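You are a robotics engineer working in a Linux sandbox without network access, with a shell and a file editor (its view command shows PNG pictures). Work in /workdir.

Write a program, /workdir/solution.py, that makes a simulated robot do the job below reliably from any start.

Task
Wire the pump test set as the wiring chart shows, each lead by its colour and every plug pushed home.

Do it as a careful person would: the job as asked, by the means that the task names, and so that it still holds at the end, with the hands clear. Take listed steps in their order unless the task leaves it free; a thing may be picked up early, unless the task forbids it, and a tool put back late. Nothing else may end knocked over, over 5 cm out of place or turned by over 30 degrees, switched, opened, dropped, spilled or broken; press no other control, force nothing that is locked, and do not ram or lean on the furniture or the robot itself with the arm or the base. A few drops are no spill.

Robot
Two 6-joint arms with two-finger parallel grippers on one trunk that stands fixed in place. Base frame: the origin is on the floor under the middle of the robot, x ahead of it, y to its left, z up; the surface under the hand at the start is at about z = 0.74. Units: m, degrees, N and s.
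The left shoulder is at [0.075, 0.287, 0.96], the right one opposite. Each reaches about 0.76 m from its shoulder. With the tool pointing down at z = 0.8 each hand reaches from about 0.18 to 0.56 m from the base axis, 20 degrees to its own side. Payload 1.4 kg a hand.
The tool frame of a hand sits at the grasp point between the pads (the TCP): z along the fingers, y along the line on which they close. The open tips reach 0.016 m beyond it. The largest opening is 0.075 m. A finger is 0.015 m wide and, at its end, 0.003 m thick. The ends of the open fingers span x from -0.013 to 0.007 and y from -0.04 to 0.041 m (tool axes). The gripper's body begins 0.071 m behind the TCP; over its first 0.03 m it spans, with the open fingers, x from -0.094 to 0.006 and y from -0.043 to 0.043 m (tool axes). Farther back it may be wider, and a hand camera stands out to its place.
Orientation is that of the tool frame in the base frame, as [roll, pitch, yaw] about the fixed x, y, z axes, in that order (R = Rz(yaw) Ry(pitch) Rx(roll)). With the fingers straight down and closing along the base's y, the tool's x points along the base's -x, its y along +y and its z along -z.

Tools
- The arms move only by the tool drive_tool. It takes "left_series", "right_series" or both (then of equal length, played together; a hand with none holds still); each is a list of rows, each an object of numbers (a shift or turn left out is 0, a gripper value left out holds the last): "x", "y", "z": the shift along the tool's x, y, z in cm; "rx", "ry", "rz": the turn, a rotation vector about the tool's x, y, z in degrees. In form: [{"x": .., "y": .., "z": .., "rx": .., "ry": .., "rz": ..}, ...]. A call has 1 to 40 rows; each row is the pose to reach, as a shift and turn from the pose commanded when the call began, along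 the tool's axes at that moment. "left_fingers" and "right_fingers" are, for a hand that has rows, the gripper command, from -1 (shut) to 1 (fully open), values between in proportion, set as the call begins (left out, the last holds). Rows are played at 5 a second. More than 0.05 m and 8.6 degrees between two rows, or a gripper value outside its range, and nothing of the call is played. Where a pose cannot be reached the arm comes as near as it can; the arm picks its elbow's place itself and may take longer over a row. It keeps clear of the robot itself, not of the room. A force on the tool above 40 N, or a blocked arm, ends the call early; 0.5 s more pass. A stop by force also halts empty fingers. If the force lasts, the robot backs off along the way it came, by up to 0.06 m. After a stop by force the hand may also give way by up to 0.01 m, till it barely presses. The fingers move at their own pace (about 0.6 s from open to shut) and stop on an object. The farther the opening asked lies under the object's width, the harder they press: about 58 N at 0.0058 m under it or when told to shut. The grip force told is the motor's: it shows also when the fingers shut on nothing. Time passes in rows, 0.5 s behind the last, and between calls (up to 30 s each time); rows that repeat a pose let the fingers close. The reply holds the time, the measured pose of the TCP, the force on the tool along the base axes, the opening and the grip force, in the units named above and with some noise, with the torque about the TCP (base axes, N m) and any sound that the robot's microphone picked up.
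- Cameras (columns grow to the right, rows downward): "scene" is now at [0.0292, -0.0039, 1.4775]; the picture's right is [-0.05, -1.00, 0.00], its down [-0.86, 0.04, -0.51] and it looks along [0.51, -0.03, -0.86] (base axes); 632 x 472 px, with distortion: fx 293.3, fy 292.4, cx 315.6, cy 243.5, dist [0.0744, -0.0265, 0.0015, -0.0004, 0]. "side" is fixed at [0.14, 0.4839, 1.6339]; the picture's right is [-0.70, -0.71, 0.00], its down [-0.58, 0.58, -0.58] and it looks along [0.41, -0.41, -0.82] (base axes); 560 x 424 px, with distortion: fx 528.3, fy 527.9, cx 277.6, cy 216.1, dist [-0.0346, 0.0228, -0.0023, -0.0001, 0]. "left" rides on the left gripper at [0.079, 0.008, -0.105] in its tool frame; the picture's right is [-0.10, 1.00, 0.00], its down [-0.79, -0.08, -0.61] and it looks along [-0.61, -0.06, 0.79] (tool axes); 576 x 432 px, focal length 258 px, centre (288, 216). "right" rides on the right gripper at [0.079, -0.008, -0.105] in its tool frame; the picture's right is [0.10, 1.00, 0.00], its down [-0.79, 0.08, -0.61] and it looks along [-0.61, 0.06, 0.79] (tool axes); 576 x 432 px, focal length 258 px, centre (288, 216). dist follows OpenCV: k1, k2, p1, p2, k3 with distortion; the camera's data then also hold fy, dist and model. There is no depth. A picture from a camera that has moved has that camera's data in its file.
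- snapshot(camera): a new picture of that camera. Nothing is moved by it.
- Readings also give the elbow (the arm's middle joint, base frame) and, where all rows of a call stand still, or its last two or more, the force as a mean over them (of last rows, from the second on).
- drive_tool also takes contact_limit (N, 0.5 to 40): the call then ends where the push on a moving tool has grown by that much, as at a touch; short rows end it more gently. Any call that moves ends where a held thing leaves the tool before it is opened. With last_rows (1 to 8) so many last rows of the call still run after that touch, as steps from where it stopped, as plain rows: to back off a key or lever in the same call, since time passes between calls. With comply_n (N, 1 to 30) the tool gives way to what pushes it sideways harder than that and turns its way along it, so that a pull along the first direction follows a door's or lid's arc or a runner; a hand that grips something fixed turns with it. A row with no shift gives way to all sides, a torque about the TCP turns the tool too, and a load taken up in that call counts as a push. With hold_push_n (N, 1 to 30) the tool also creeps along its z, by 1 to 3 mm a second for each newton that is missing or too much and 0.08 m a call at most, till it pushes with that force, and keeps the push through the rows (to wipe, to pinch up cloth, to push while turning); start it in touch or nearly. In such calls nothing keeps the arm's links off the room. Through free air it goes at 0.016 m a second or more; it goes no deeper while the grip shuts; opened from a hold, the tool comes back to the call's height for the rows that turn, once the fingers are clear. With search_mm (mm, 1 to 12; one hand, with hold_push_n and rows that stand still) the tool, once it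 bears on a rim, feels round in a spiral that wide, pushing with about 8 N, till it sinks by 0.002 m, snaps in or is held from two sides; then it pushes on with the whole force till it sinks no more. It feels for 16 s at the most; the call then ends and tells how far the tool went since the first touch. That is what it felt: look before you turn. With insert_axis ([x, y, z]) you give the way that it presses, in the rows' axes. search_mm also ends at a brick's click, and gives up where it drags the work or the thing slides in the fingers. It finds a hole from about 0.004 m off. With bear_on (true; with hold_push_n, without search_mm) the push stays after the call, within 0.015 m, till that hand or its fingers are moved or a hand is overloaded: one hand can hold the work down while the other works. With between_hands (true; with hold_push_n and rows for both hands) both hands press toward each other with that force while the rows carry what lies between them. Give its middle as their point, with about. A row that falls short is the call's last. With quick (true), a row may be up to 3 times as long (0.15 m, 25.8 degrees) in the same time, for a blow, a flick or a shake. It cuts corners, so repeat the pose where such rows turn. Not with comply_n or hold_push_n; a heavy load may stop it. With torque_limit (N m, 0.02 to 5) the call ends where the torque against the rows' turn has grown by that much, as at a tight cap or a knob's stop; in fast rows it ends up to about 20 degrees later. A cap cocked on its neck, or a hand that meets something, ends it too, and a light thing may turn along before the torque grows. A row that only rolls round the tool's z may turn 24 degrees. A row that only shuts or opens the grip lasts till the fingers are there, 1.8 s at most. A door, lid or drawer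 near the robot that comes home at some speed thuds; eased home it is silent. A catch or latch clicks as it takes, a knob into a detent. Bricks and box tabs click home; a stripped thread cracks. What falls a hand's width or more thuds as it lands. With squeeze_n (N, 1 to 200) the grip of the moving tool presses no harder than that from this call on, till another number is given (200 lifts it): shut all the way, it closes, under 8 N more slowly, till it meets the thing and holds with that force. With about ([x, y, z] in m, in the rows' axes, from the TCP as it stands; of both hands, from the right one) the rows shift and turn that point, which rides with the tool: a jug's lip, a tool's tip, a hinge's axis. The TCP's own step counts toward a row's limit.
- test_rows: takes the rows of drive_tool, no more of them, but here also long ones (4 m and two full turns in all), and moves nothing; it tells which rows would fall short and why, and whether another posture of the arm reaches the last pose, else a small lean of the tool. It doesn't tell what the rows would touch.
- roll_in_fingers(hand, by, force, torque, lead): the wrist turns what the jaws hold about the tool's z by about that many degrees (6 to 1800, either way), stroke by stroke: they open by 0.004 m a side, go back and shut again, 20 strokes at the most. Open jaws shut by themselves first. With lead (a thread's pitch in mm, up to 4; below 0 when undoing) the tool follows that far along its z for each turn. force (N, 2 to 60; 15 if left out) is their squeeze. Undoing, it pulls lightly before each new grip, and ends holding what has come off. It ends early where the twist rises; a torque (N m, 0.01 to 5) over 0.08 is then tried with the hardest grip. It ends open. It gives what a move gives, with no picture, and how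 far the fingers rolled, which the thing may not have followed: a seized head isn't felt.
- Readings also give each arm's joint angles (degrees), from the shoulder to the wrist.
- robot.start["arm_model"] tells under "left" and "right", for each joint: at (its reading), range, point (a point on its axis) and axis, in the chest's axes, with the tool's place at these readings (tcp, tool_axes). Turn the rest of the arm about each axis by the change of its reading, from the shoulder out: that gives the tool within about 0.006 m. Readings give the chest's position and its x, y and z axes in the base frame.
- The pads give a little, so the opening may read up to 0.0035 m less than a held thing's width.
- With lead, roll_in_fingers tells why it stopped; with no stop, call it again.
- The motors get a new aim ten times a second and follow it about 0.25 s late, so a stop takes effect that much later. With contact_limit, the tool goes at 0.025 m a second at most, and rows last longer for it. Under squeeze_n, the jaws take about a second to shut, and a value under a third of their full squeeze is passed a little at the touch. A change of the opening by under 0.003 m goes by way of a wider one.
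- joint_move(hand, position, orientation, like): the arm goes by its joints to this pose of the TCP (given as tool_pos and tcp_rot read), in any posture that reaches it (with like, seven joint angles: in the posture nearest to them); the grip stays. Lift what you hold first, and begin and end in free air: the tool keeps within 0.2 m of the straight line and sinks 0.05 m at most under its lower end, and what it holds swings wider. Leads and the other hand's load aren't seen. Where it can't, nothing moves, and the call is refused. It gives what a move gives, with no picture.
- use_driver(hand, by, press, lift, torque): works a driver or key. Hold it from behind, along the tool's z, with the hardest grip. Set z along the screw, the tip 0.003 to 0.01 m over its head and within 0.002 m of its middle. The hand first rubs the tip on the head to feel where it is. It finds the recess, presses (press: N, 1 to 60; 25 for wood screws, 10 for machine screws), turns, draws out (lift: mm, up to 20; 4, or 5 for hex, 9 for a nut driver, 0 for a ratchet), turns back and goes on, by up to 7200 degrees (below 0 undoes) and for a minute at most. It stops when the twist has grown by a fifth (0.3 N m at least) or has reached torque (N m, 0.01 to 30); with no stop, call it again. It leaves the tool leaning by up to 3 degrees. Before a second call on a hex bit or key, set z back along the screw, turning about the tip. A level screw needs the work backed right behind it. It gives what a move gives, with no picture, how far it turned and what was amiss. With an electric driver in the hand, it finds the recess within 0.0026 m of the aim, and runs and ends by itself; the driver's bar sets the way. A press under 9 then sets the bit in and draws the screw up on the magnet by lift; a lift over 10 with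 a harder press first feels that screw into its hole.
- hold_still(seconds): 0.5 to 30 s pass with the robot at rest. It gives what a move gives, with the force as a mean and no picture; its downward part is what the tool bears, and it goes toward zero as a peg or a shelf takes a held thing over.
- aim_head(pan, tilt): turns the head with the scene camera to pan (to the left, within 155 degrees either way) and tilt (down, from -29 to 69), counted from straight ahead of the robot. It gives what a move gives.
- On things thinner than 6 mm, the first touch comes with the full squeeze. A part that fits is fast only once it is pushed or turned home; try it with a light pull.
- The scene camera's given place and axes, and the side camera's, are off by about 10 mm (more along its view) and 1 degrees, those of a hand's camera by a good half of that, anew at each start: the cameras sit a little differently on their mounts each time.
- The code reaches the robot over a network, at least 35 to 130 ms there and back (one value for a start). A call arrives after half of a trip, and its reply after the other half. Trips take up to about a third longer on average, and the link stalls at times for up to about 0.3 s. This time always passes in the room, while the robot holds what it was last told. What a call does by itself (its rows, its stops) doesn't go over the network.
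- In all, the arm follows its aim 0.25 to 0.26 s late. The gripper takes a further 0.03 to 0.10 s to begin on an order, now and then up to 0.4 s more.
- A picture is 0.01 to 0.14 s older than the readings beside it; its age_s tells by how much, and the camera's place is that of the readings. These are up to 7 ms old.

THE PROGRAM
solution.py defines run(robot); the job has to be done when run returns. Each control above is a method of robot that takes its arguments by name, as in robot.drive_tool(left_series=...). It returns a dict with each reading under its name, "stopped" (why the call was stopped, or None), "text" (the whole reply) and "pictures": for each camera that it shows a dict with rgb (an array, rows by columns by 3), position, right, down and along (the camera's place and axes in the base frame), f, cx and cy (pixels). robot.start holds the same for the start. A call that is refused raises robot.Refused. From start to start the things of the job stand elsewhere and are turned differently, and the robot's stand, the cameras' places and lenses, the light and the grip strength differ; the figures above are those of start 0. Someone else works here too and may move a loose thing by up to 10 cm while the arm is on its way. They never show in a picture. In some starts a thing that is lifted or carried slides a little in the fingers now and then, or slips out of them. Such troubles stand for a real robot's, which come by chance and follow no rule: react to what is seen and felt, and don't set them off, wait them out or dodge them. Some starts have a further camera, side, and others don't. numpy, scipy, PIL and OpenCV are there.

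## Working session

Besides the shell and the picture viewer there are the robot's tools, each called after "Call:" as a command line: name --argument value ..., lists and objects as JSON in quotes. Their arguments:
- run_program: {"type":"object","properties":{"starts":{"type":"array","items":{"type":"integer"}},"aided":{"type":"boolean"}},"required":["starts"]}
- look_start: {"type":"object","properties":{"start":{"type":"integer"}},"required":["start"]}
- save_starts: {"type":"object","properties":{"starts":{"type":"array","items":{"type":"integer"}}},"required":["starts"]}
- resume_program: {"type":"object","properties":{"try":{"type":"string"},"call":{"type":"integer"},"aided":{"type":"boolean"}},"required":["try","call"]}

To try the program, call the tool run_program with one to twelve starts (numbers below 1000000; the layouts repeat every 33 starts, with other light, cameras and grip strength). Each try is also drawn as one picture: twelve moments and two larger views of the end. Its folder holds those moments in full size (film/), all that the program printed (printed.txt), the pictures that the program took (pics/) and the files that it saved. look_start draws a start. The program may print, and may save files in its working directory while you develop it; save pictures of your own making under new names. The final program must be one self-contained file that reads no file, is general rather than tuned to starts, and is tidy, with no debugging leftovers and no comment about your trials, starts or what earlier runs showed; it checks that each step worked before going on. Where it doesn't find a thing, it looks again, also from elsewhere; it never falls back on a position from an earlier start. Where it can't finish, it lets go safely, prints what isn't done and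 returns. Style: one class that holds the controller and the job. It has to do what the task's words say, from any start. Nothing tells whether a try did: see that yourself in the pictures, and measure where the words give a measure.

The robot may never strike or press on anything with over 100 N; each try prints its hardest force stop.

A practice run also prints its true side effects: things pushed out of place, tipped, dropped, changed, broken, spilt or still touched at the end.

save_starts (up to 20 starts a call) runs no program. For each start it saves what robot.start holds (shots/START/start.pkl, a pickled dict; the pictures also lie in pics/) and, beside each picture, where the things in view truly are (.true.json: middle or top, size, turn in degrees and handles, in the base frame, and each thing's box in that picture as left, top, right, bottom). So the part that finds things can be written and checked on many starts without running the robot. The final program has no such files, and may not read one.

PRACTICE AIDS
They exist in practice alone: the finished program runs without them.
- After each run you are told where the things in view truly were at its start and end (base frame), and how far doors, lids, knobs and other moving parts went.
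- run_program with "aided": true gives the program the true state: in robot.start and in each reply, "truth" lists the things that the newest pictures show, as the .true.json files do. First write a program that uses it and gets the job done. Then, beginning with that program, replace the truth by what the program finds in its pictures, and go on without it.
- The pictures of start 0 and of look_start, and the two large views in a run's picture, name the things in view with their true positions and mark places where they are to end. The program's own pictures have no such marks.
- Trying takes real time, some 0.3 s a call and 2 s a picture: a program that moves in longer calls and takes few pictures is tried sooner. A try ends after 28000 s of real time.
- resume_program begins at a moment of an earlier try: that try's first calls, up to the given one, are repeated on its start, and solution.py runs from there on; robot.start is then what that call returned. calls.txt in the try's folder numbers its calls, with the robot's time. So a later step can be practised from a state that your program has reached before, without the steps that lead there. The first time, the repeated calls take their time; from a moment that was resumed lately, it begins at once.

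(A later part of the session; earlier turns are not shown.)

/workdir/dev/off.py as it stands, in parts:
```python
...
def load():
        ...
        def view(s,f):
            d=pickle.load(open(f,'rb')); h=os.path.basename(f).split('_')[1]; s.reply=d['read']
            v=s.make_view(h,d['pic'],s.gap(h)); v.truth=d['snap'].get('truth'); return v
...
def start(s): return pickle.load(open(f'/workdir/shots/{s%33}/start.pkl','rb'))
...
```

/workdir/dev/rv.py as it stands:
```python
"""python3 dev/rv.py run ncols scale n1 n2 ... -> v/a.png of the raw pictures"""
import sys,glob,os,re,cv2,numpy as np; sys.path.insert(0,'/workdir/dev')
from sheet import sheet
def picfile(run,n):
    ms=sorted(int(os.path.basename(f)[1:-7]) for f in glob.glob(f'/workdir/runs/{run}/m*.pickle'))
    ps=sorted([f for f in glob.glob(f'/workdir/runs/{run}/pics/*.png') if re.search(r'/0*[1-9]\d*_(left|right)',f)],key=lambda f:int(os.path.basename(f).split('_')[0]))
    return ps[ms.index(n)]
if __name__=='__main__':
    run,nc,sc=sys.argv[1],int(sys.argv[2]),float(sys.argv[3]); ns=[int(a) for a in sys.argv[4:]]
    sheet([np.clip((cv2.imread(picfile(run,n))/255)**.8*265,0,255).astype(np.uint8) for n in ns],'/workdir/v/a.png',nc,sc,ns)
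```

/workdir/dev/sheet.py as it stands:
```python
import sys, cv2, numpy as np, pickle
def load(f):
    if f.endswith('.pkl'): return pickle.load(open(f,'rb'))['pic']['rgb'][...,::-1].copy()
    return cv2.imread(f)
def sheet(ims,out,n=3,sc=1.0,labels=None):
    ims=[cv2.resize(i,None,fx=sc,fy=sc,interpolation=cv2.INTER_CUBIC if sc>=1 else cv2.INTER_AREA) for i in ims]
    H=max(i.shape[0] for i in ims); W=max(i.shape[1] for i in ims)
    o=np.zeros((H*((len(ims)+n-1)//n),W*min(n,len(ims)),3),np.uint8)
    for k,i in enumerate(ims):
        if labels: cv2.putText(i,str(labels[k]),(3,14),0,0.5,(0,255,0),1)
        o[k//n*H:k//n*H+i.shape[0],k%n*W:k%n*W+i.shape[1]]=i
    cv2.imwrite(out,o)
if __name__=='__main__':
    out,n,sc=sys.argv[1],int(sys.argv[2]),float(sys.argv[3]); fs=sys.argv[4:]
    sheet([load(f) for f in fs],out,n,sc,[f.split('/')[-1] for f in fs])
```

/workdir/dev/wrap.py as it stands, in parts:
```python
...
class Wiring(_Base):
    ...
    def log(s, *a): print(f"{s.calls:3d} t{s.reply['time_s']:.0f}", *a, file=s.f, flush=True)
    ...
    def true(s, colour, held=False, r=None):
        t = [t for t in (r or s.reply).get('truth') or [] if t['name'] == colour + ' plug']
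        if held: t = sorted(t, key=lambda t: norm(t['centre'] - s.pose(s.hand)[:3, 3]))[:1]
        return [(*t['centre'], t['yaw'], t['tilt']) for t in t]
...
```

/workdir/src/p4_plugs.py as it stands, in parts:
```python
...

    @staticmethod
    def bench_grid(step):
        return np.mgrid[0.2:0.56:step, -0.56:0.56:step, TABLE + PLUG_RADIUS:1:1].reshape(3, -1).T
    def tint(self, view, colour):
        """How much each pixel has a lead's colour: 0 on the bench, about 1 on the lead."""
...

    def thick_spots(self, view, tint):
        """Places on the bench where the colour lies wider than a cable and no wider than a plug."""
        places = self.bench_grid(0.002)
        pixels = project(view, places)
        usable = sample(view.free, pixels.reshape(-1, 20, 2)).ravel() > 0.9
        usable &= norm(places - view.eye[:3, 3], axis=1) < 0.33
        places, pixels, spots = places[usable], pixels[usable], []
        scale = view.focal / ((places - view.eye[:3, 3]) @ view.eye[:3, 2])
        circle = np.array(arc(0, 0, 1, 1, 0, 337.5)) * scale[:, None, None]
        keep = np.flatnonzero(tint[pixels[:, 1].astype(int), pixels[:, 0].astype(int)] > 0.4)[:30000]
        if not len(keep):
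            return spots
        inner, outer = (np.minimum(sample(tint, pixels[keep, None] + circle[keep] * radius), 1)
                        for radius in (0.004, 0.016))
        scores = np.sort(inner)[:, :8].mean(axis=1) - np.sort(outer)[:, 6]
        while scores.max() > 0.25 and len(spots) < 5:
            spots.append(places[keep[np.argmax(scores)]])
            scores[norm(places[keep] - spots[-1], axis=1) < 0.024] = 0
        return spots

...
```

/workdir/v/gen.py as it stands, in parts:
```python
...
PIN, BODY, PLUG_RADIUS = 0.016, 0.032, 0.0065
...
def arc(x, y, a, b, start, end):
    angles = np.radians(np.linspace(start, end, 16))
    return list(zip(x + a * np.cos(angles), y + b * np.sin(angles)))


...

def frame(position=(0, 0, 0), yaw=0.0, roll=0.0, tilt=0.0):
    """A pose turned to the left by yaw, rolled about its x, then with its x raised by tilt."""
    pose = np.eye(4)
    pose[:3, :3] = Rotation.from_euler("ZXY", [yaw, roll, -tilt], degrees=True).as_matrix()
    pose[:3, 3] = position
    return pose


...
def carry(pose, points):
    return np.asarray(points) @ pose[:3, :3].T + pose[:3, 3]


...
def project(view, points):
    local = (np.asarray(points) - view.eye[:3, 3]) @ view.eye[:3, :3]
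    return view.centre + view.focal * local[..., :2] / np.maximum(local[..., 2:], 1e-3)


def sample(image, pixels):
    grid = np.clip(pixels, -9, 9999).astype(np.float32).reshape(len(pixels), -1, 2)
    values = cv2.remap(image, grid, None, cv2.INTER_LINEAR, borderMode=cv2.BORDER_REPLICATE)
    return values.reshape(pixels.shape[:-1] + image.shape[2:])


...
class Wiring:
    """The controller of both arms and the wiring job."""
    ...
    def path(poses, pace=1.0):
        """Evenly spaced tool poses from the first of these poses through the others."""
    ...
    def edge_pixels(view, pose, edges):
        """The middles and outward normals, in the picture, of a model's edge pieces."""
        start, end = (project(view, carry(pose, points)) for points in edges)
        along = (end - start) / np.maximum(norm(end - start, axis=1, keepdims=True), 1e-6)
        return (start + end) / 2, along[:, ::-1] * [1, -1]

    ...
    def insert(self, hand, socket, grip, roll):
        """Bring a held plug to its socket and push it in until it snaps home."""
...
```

```bash
cd /workdir && python3 - <<'E'
import sys; sys.path.insert(0,'dev')
from rv import *
L=[('021_start0',371),('021_start0',399),('021_start0',244),('021_start0',265),('021_start1',209),('021_start1',569),('021_start1',617),('021_start2',152),('021_start3',623)]
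sheet([np.clip((cv2.imread(picfile(r,n))/255)**.8*265,0,255).astype(np.uint8) for r,n in L],'v/a.png',3,.85,[f'{r[-1]}:{n}' for r,n in L])
E
sed -n '/^240/,/^253/p' runs/021_start0/log.txt | cut -c1-150; sed -n '/^ 5[0-9] /,/^105/p' runs/021_start1/log.txt | cut -c1-150 | head -40
```

```text
240 t338      gap 0.0116 57.9
243 t341      see 243 [515.2 9.5 785.1 y0.3 p-0.0] in tool [-29.3   4.5  97. ] 1.00 sw 0.02
244 t341      see 244 [460.1 -11.0 830.6 y7.5 p2.2] in tool [-16.1  -0.   24.1] 0.57 sw -0.16
246 t347      !! stopped in row 5 (right hand): the arm was blocked; the commanded pose is now the measured one None [-3.2, 1.5, 0.0]
246 t347   >> Setback: the right hand was stopped in row 5 (right hand): the arm was blocked; the commanded pose is now the measured one.
246 t347   lay down
253 t354   NOT DONE
 51 t98      depth before -6.7 [-0.2  0.5] [-0.5, -0.4, 0.1] [(0.479, -0.352, 0.782, 82.0, 87)]
 52 t102      depth felt -4.0 [-0.5 -4.6] [2.1, 0.2, 0.6] [(0.481, -0.353, 0.778, 80.0, 85)]
 55 t104      see 55 [533.6 -298.0 788.8 y2.0 p0.8] in tool [-37.   42.9  37.7] 0.98 sw -0.09
 61 t109      settle 6 1.9 [ 0.  -0.4 -0. ]
 61 t109      depth before -7.8 [-0.3 -5.7] [-0.3, 0.3, 0.1] [(0.478, -0.352, 0.777, 83.0, 87)]
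 62 t113      depth felt -4.5 [-0.1 -9.6] [-5.2, 0.4, 0.6] [(0.481, -0.352, 0.774, 79.0, 85)]
 65 t116      see 65 [533.6 -298.0 788.3 y2.0 p0.9] in tool [-35.2  41.5  38.1] 0.98 sw -0.09
 67 t117      depth before -6.5 [-0.1  4.3] [-4.2, 1.2, -0.5] [(0.48, -0.352, 0.786, 85.0, 88)]
 68 t122      depth felt 7.2 [0.2 5. ] [4.4, -1.7, -1.2] [(0.493, -0.352, 0.786, 84.0, 87)]
 69 t124      !! stopped in row 11 (right hand): the arm was blocked; the commanded pose is now the measured one None [-1.6, -0.2, -1.6]
 69 t124      depth 25 7.2 [-0.4  5.4] [-1.6, -0.2, -1.6] [(0.493, -0.352, 0.787, 81.0, 86)]
 70 t127      !! stopped in row 10 (right hand): the arm was blocked; the commanded pose is now the measured one None [-7.5, 1.5, -1.7]
 70 t127      depth 32 8.1 [-0.8  6.1] [-7.5, 1.5, -1.7] [(0.494, -0.352, 0.787, 79.0, 85)]
 76 t133      see 76 [533.4 -298.7 788.2 y2.0 p0.7] in tool [-38.3  40.5  37.4] 0.99 sw -0.11
 79 t135      depth before -7.2 [ 2.5 -0.5] [1.8, 0.0, -1.0] [(0.479, -0.348, 0.78, 81.0, 86)]
 80 t140      depth felt -4.0 [ 4.8 -9.1] [-8.1, 0.1, 0.7] [(0.481, -0.348, 0.773, 76.0, 83)]
 84 t143      see 84 [533.6 -299.7 788.4 y2.0 p0.7] in tool [-38.3  40.8  38.8] 0.99 sw -0.10
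 89 t147      depth before -7.9 [-2.9 -0.8] [0.4, 0.4, -1.0] [(0.478, -0.355, 0.781, 81.0, 86)]
 90 t151      depth felt -4.3 [-2.5 -5.4] [-2.1, 0.7, 1.2] [(0.481, -0.355, 0.777, 77.0, 84)]
 93 t154   >> Setback: the brown plug did not go into its socket.
 93 t154   lay down
 97 t159      !! stopped in row 1 (right hand): the force on the tool passed its limit at 40 N (the readings are from after the stop); the commanded p
 98 t160   NOT DONE
105 t168 survey 7 brown[442 -304 y-3]1.00 brown[457 1 y66]0.98
```

View /workdir/v/a.png

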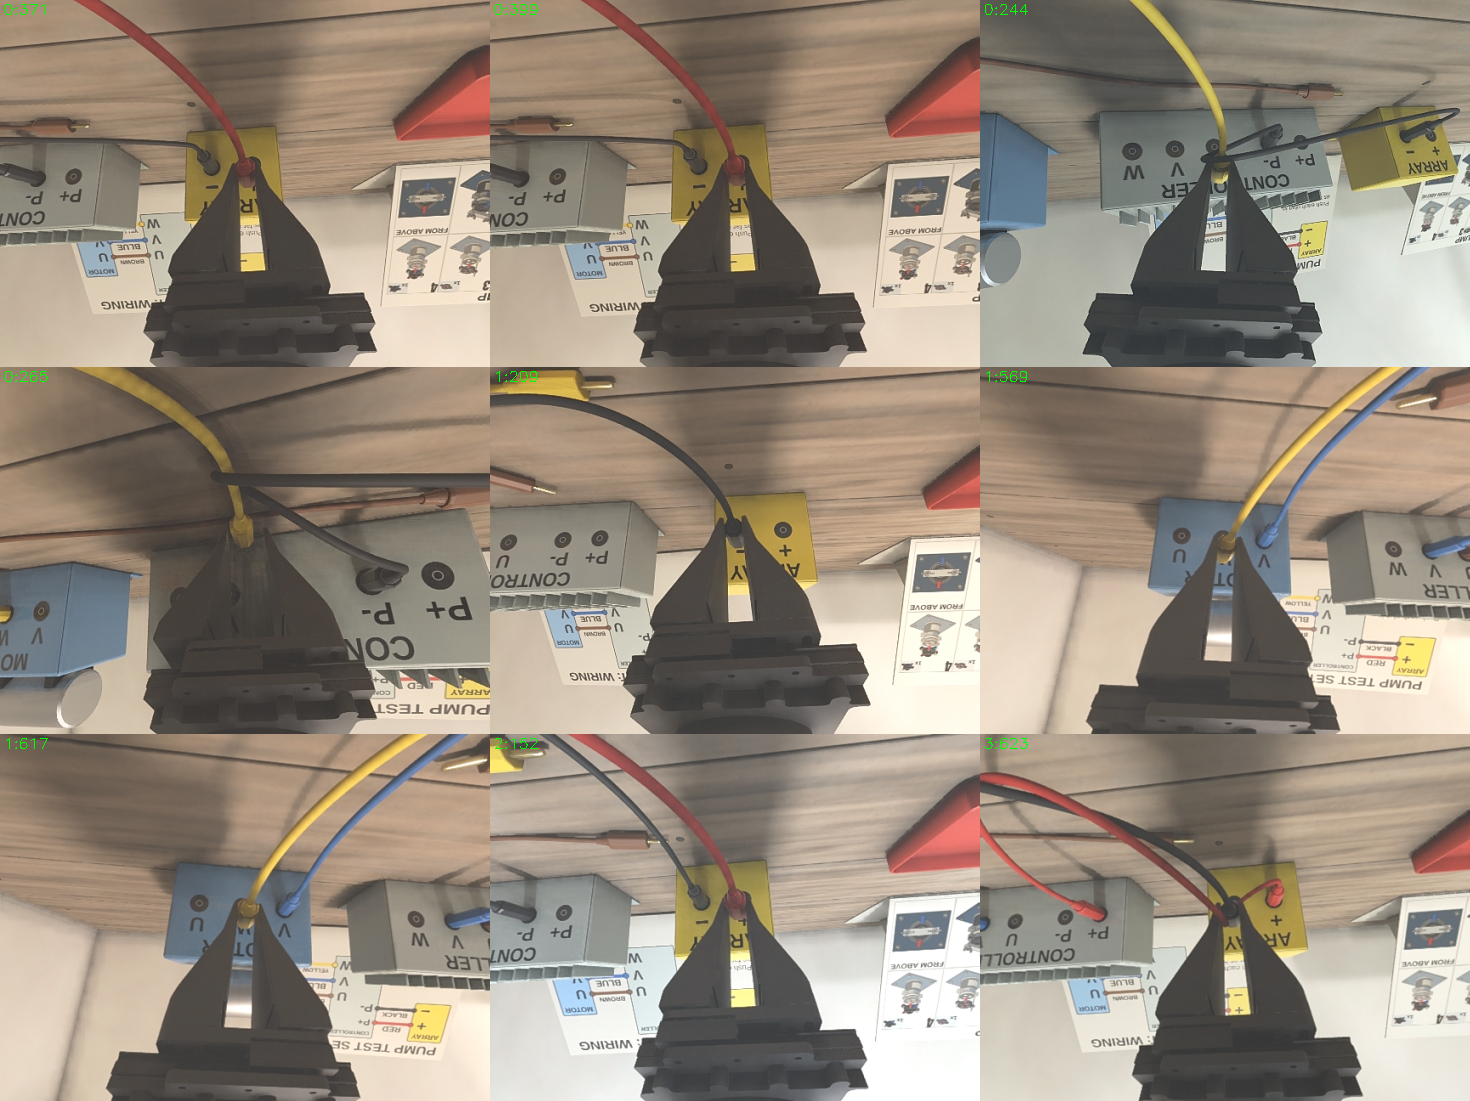

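```bash
cd /workdir && python3 - <<'E'
import sys; sys.path.insert(0,'dev')
from rv import *
fs=sorted(glob.glob('runs/021_start0/pics/*_scene.png'))
print(len(fs))
sheet([cv2.imread(f)[130:340,110:520] for f in fs[:9]],'v/a.png',3,1.3,[f[-13:-10] for f in fs])
E
```

```text
9
```

View /workdir/v/a.png

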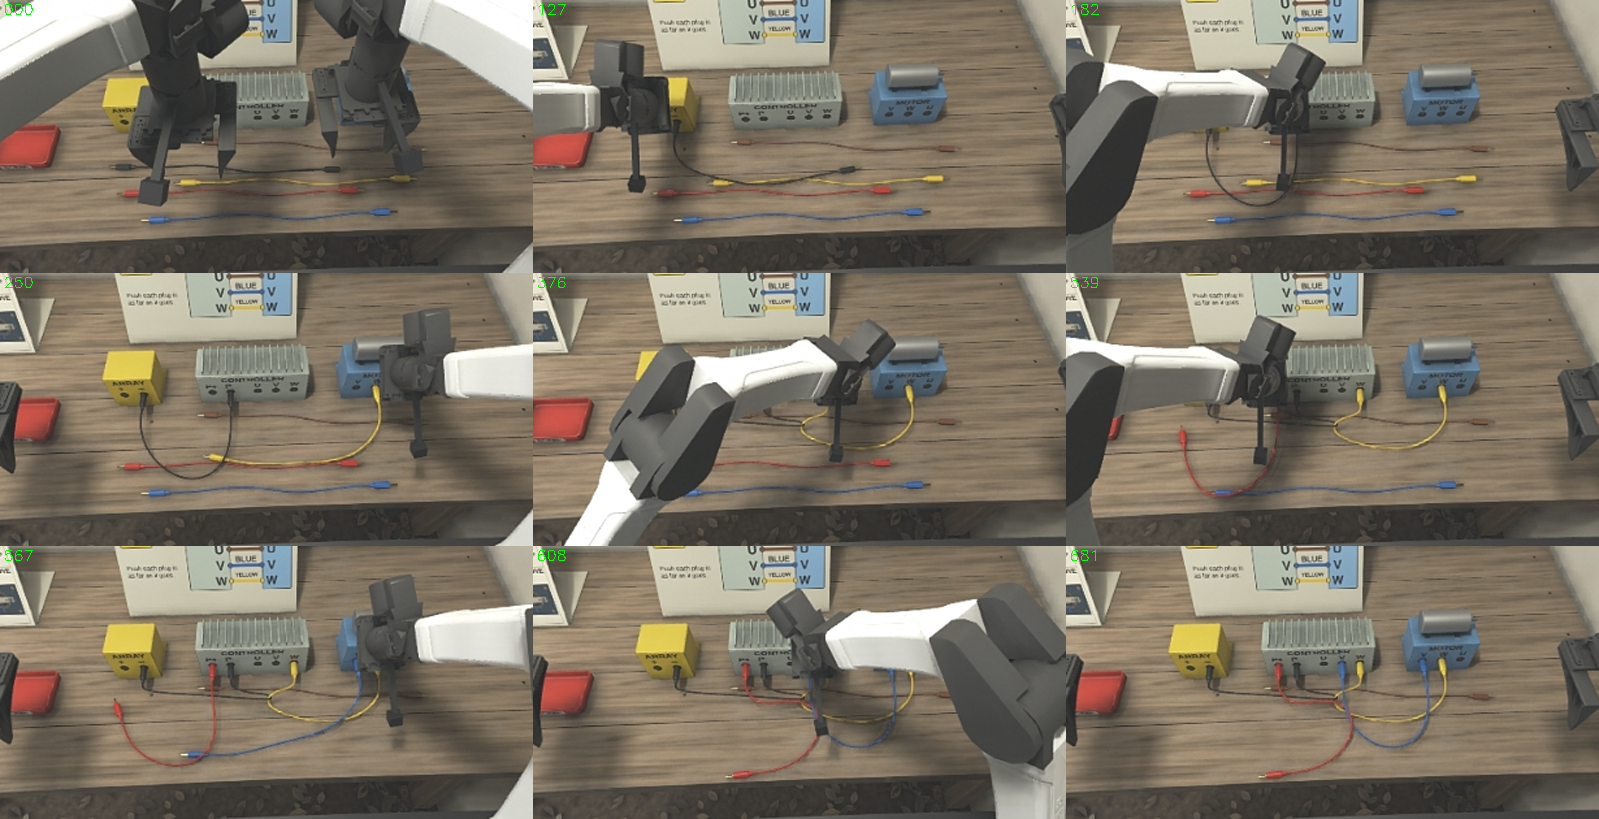

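```bash
cd /workdir && python3 - <<'E'
import json,glob,numpy as np
seen={}
for s in range(33):
    T={}
    for f in glob.glob(f'shots/{s}/**/*.true.json',recursive=True):
        d=json.load(open(f)); L=d if isinstance(d,list) else d.get('things',d)
        for t in L:
            T[(t['name'],tuple(np.round(t.get('centre',t.get('top',[0])),3)))]=t
    if s==0:
        for k,t in T.items():
            if 'plug' not in k[0] and 'socket' not in k[0]: print({a:b for a,b in t.items() if a!='box'})
    o=[(k[0],[float(x) for x in k[1][:2]],t.get('size'),t.get('yaw')) for k,t in T.items() if 'plug' not in k[0] and 'socket' not in k[0] and 'lead' not in k[0]]
    for n,p,sz,yw in o: seen.setdefault(n,[]).append((s,p))
for n,l in seen.items():
    a=np.array([p for s,p in l]); print(n,len(l),a.min(0),a.max(0))
E
python3 - <<'E'
import sys; sys.path.insert(0,'/workdir/dev')
from rv import *
fs=[glob.glob(f'/workdir/shots/{s}/pics/*scene.png')[0] for s in range(33)]
sheet([cv2.imread(f)[110:380] for f in fs[:18]],'/workdir/v/a.png',3,.85,list(range(18)))
E
```

```text
{'name': 'blue patch lead', 'centre': [0.295, -0.019, 0.743], 'corners': [[0.295, -0.219, 0.746], [0.295, -0.219, 0.746], [0.296, 0.181, 0.746], [0.296, 0.181, 0.746]], 'top_z': 0.746}
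{'name': 'red patch lead', 'centre': [0.35, 0.039, 0.743], 'corners': [[0.345, -0.161, 0.746], [0.355, 0.239, 0.746], [0.355, 0.239, 0.746], [0.345, -0.161, 0.746]], 'top_z': 0.746}
{'name': 'yellow patch lead', 'centre': [0.371, -0.074, 0.743], 'corners': [[0.367, -0.274, 0.746], [0.375, 0.125, 0.746], [0.375, 0.125, 0.746], [0.367, -0.274, 0.746]], 'top_z': 0.746}
{'name': 'black patch lead', 'centre': [0.407, 0.067, 0.743], 'corners': [[0.396, -0.132, 0.746], [0.418, 0.267, 0.746], [0.418, 0.267, 0.746], [0.396, -0.132, 0.746]], 'top_z': 0.746}
{'name': 'brown patch lead', 'centre': [0.457, -0.117, 0.743], 'corners': [[0.441, -0.316, 0.746], [0.472, 0.083, 0.746], [0.472, 0.083, 0.746], [0.441, -0.316, 0.746]], 'top_z': 0.746}
wiring chart 2 [ 0.68  -0.102] [ 0.72  -0.012]
torn diaphragm 5 [0.34 0.49] [0.34 0.59]
```

View /workdir/v/a.png

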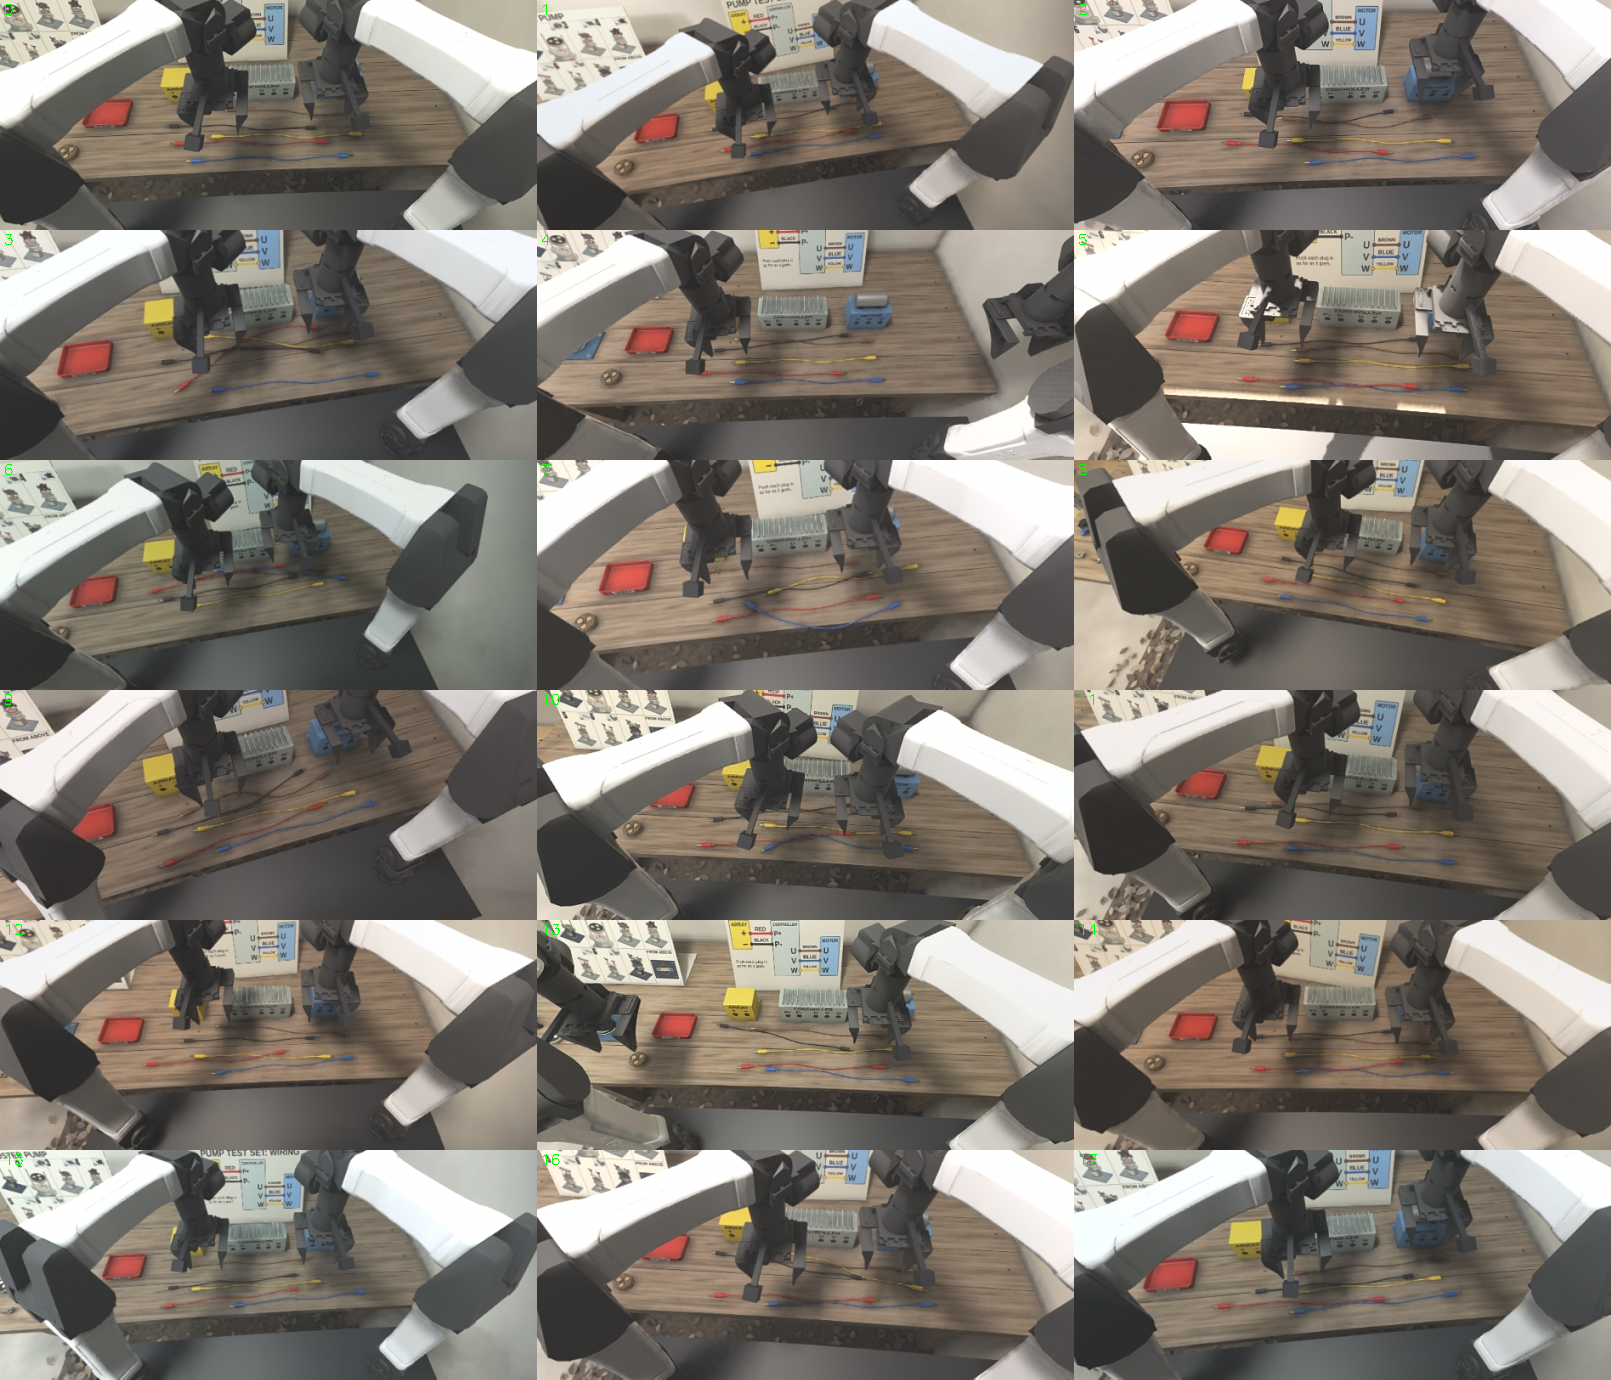

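```bash
cd /workdir && cat > dev/b2.py <<'E'
from off import *
ims=[]
for s in (4,12,13,18,22,27):
    st=start(s); p=st['pictures']['scene']
    x,y=np.meshgrid(np.arange(0.75,0.1,-0.002),np.arange(0.8,-0.9,-0.002),indexing='ij')
    P=np.stack([x,y,0*x+.74],-1)-p['position']; R=np.array([p['right'],p['down'],p['along']])
    uv=cv2.projectPoints((P@R.T).reshape(-1,3),np.zeros(3),np.zeros(3),np.array([[p['f'],0,p['cx']],[0,p.get('fy',p['f']),p['cy']],[0,0,1]]),np.array(p['dist'],float))[0].reshape(*x.shape,2).astype(np.float32)
    im=cv2.remap(p['rgb'][...,::-1].copy(),uv,None,cv2.INTER_LINEAR)
    for yy in np.arange(-.8,.81,.1): c=int(round((0.8-yy)/.002)); cv2.line(im,(c,0),(c,8),(0,255,0)); cv2.line(im,(c,255),(c,275),(0,255,0)); cv2.putText(im,f'{yy:.1f}',(c-12,290),0,.35,(0,255,0))
    for xx in np.arange(.2,.71,.1): r=int(round((0.75-xx)/.002)); cv2.line(im,(0,r),(15,r),(0,255,0)); cv2.putText(im,f'{xx:.1f}',(16,r+4),0,.35,(0,255,0))
    ims.append(im)
sheet(ims,'/workdir/v/a.png',2,.95,[4,12,13,18,22,27])
E
cd dev && python3 b2.py
```

```text
(no output)
```

View /workdir/v/a.png

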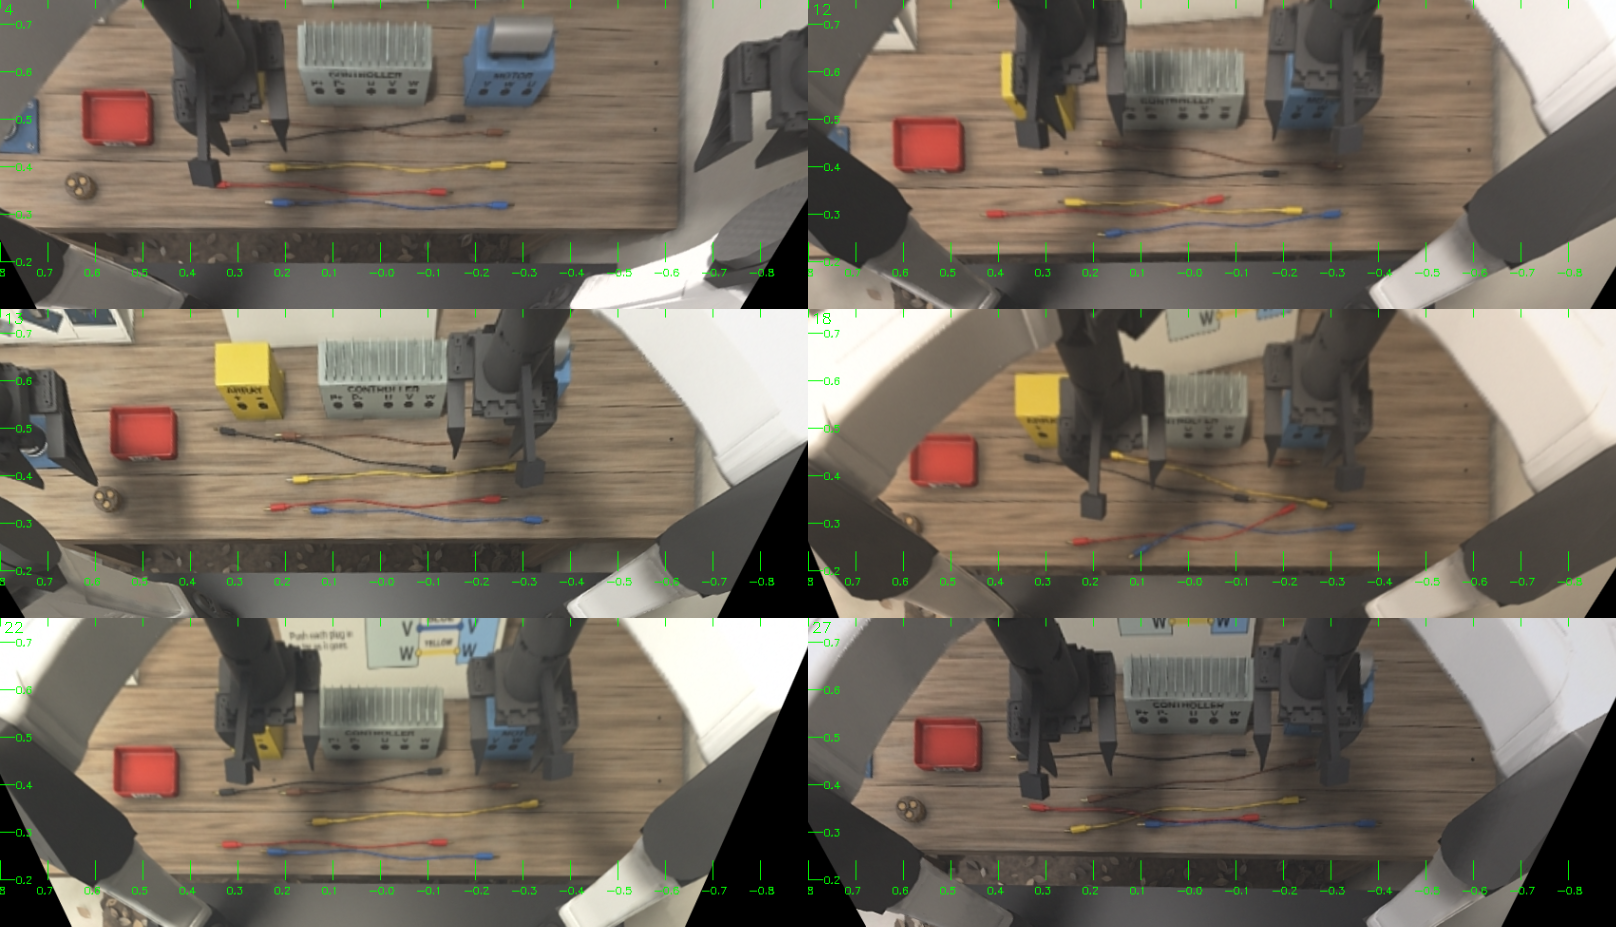

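```bash
cd /workdir && sed -n '94,97p;266,270p;318,321p;618,620p' runs/021_start1/calls.txt | cut -c1-260; sed -n '/^247/,/^271/p;/^311/,/^322/p' runs/021_start1/log.txt | cut -c1-150; sed -n '/^236/,$p' runs/021_start2/log.txt | cut -c1-150
```

```text
94 155.5 s drive_tool
95 156.5 s drive_tool
96 158.0 s drive_tool
97 158.8 s drive_tool
266 326.1 s drive_tool
267 326.9 s drive_tool
268 327.6 s drive_tool
269 328.4 s drive_tool
270 329.7 s drive_tool
318 386.8 s drive_tool
319 387.5 s drive_tool
320 388.3 s drive_tool
321 389.4 s drive_tool
618 760.6 s drive_tool
619 761.6 s drive_tool
620 763.3 s drive_tool
247 t309 survey 3 yellow[390 -358 y-91]0.97
247 t309 WIRE brown [442.1 -304.0 746.2 y-2.7 p-0.0] MOTOR U hand=right direct=True turn=0 tilt=37 lean=0 roll=0 cost=0.0 room=0.075 margin=32.688
250 t313      see 250 [456.0 -304.5 746.6 y-4.3 p-0.0] in tool [ 8.7 -1.7 99.3] 0.87 sw -0.18
253 t315      see 253 [457.3 -307.2 745.1 y-6.5 p-0.0] in tool [-3.5 -4.1 42.9] 0.70 sw -0.13
256 t318      see 256 [450.8 -306.3 750.0 y-6.0 p-0.0] in tool [-12.6   1.2  19.2] 0.61 sw -0.13
256 t318      landed [6.9 -1.4 -0.0 y-0.2 p0.1] tips 0.7434 [-4.3, 1.9, 9.7]
263 t323      see 263 [423.5 -303.5 749.8 y-5.6 p-0.0] in tool [4.8 0.  6.3] 0.60 sw -0.46
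263 t323      landed [28.5 -0.4 0.2 y-0.5 p0.0] tips 0.7435 [-4.2, 0.3, 7.8]
270 t330      !! stopped in row 3 (right hand): the force on the tool passed its limit at 40 N (the readings are from after the stop); the commanded p
270 t330   >> Setback: the right hand was stopped in row 3 (right hand): the force on the tool passed its limit at 40 N (the readings are from after t
271 t331   NOT DONE
311 t379 survey 4 brown[448 -313 y-20]0.99
311 t379 WIRE brown [448.4 -313.3 745.4 y-20.3 p-0.0] MOTOR U hand=right direct=True turn=0 tilt=37 lean=0 roll=0 cost=0.0 room=0.067 margin=36.489
314 t383      see 314 [449.9 -313.8 745.0 y-19.9 p-0.0] in tool [18.9 -2.  91.1] 1.00 sw -0.41
316 t385      see 316 [455.0 -316.5 745.2 y-21.5 p-0.0] in tool [-12.1  -0.6  48.5] 0.69 sw -0.22
321 t389      !! stopped in row 2 (right hand): the force on the tool passed its limit at 40 N (the readings are from after the stop); the commanded p
321 t389   >> Setback: the right hand was stopped in row 2 (right hand): the force on the tool passed its limit at 40 N (the readings are from after t
322 t391   NOT DONE
236 t333 survey 3 yellow[309 57 y81]0.98
236 t333 WIRE yellow [309.4 56.7 745.6 y80.8 p0.0] CONTROLLER W hand=right direct=True turn=0 tilt=37 lean=0 roll=0 cost=0.0 room=0.068 margin=50.561
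239 t340      see 239 [308.0 68.6 745.8 y81.5 p0.0] in tool [-6.5 25.2 82.9] 0.95 sw 0.33
241 t342      see 241 [308.1 71.7 746.2 y81.3 p0.0] in tool [-4.9  0.3 42.7] 0.86 sw 0.28
244 t344      see 244 [307.6 59.1 750.4 y80.4 p0.0] in tool [-8.2 -2.6 16.6] 0.71 sw -0.15
244 t344      landed [12.7 1.5 0.1 y1.2 p0.0] tips 0.7438 [-2.9, -4.5, 6.1]
250 t350      see 250 [307.7 59.9 750.0 y81.3 p0.0] in tool [-16.3   0.6  23.3] 0.59 sw -0.37
250 t350      landed [1.8 -1.7 0.1 y-1.2 p0.7] tips 0.7436 [-1.9, -3.5, 5.3]
251 t351      gap 0.0115 54.6
254 t355      see 254 [455.2 -49.1 786.1 y-1.0 p0.1] in tool [-27.9   6.2  89.7] 1.00 sw -0.17
255 t355      see 255 [406.5 -69.8 828.4 y6.1 p1.8] in tool [-17.1  -0.1  23.1] 0.69 sw 0.05
259 t363      !! stopped in row 3 (right hand): the arm was blocked; the commanded pose is now the measured one None [0.5, 4.1, 0.2]
259 t363   >> Setback: the right hand was stopped in row 3 (right hand): the arm was blocked; the commanded pose is now the measured one.
259 t363   lay down
265 t371      !! stopped in row 3 (right hand): the held thing left the tool; the commanded pose is now the measured one None [0.4, 0.2, 0.9]
```

```bash
cd /workdir && grep -B1 landed runs/021_start[0-3]/log.txt | grep " see " | awk '{print $1}' | sed 's/runs\/021_start//; s/\/log.txt-//' | tr '\n' ' ' | cut -c1-200; cat > dev/b3.py <<'E'
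from off import *
from rv import picfile
L=[('021_start0',186),('021_start0',233),('021_start0',360),('021_start0',511),('021_start0',473),('021_start0',123),('021_start0',244),('021_start0',97)]
ims=[]
for r,n in L:
    im=cv2.imread(picfile(r,n)).astype(np.float32)[140:230,240:340]
    ims.append(np.clip((im-im.min())/(np.percentile(im,99.5)-im.min()),0,1)**.7*255)
sheet([i.astype(np.uint8) for i in ims],'/workdir/v/a.png',4,4)
E
cd dev; python3 b3.py
```

```text
0 0 0123 0130 0140 0186 0193 0200 0233 0239 0265 0271 0276 0286 0303 0314 0360 0367 0395 0423 0429 0473 0481 0511 0540 0549 1 1 1117 1127 1148 1158 1166 1173 1187 1196 1205 1236 1256 1263 1285 1294 13
```

View /workdir/v/a.png

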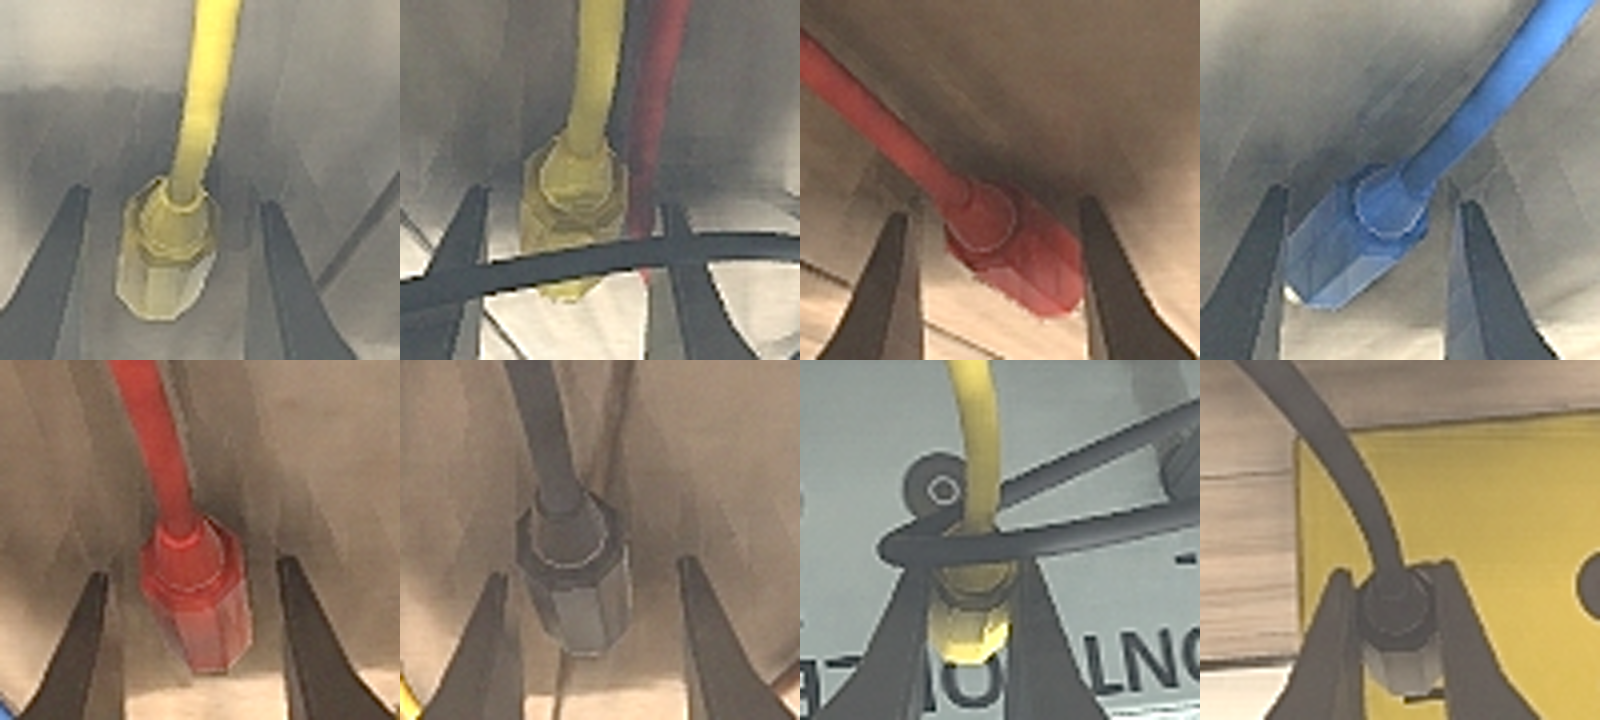

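```bash
cd /workdir && mkdir -p old && cp -r src old/src_021 && python3 - <<'E'
p='src/p4_plugs.py'; s=open(p).read()
a=s.index('    @staticmethod\n    def plug_outline'); b=s.index('    def thick_spots')
s=s[:a]+'''    def cues(self, view, colour):
        """For each pixel the tint, and the direction of a sharp edge as (cos, sin) of twice its angle."""
        if view.edges is None:
            tones = np.log(view.rgb + 5)
            tones = cv2.GaussianBlur(tones, (0, 0), 0.5) - cv2.GaussianBlur(tones, (0, 0), 3)
            dx, dy = (cv2.Scharr(tones, -1, *order) / 32 for order in ((1, 0), (0, 1)))
            tensor = np.stack([dx * dx - dy * dy, 2 * dx * dy, dx * dx + dy * dy], axis=2).mean(axis=3)
            tensor = cv2.GaussianBlur(tensor, (0, 0), 0.6)
            view.edges = tensor[..., :2] / (tensor[..., 2:] + EDGE_FLOOR ** 2)
        return np.dstack([self.tint(view, colour), view.edges])

    @staticmethod
    def plug_edges(view, pose):
        """The edge pieces of a plug that a view would show, and on which side of each the plug ends."""
        eye, lines, shapes = carry(inv(pose), view.eye[:3, 3]), [], []
        for sides, *rims in PLUG_PARTS:
            ring = np.array(arc(0, 0, 1, 1, 22.5, 360))[::16 // sides] if sides == 16 else None
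            angles = (np.arange(sides) + 0.5) * 2 * np.pi / sides
            ring = np.c_[np.zeros(sides), np.cos(angles), np.sin(angles)]
            front, rear = (ring * radius + [x, 0, 0] for x, radius in rims)
            facing = np.sum(np.cross(np.roll(front, -1, 0) - front, front - rear) * (eye - front), 1) > 0
            beside = np.roll(facing, 1)
            pairs = [np.stack([front, rear], 1)[facing | beside if sides == 8 else facing ^ beside]]
            for rim, shown in ((front, eye[0] > front[0, 0]), (rear, eye[0] < rear[0, 0])):
                if rims[0][1] > CABLE_RADIUS:
                    pairs.append(np.stack([rim, np.roll(rim, -1, 0)], 1)[facing | shown])
            lines += list(np.vstack(pairs)) if rims[1][0] > -0.055 else []
            pixels = project(view, carry(pose, np.r_[front, rear])).astype(np.float32)
            shapes.append(((rims[0][0] + rims[1][0]) / 2, cv2.convexHull(pixels)[:, 0]))
        cuts = [np.linspace(a, b, 2 + int(norm(np.subtract(*project(view, carry(pose, [a, b])))) / 4))
                for a, b in lines]
        edges = np.stack([np.vstack([cut[:-1] for cut in cuts]), np.vstack([cut[1:] for cut in cuts])])
        pixels, normals = Wiring.edge_pixels(view, pose, edges)
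        x, hidden, covered = edges[..., 0].mean(axis=0), False, False
        for middle, hull in shapes:
            spots = pixels + np.array([-0.4, 0.4])[:, None, None] * normals
            legs, arms = np.roll(hull, -1, 0) - hull, spots[:, :, None] - hull
            inside = np.all(legs[:, 0] * arms[..., 1] > legs[:, 1] * arms[..., 0], axis=2)
            own = np.abs(x - middle) < 0
            hidden |= inside.all(axis=0) & ((middle - x) * (eye[0] - x) > 0) & (np.abs(x - middle) > HALF[middle] - 1e-6) & (middle != -BODY / 2 or eye[0] > -BODY)
            covered |= inside
        return edges[:, ~hidden], (covered[0] * 1.0 - covered[1])[~hidden]

    def likeness(self, view, cues, poses):
        """How much the picture shows a plug at each of these poses, which are near the first."""
        edges, sides = self.plug_edges(view, poses[0])
        start, end = (project(view, points @ poses[:, :3, :3].swapaxes(1, 2) + poses[:, None, :3, 3])
                      for points in edges)
        pixels, along = (start + end) / 2, (end - start) / (norm(end - start, axis=2, keepdims=True) + 1e-6)
        normals, rim = along[..., ::-1] * [1, -1], sides != 0
        free = sample(view.free, pixels)
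        doubled = np.stack([normals[..., 0] ** 2 - normals[..., 1] ** 2, 2 * normals.prod(axis=2)], axis=2)
        sharp = np.sum(sample(cues, pixels)[..., 1:] * doubled, axis=2) * free
        inner, outer = (sample(cues, pixels[:, rim] + normals[:, rim] * sides[rim, None] * step)[..., 0]
                        for step in (-2, 2))
        tinted = np.clip((inner - outer) / 0.4, -1, 1) * free[:, rim]
        return sharp.mean(axis=1), tinted.mean(axis=1), free.mean(axis=1)

'''+s[b:]
open(p,'w').write(s)
E
echo
```

```text
(no output)
```

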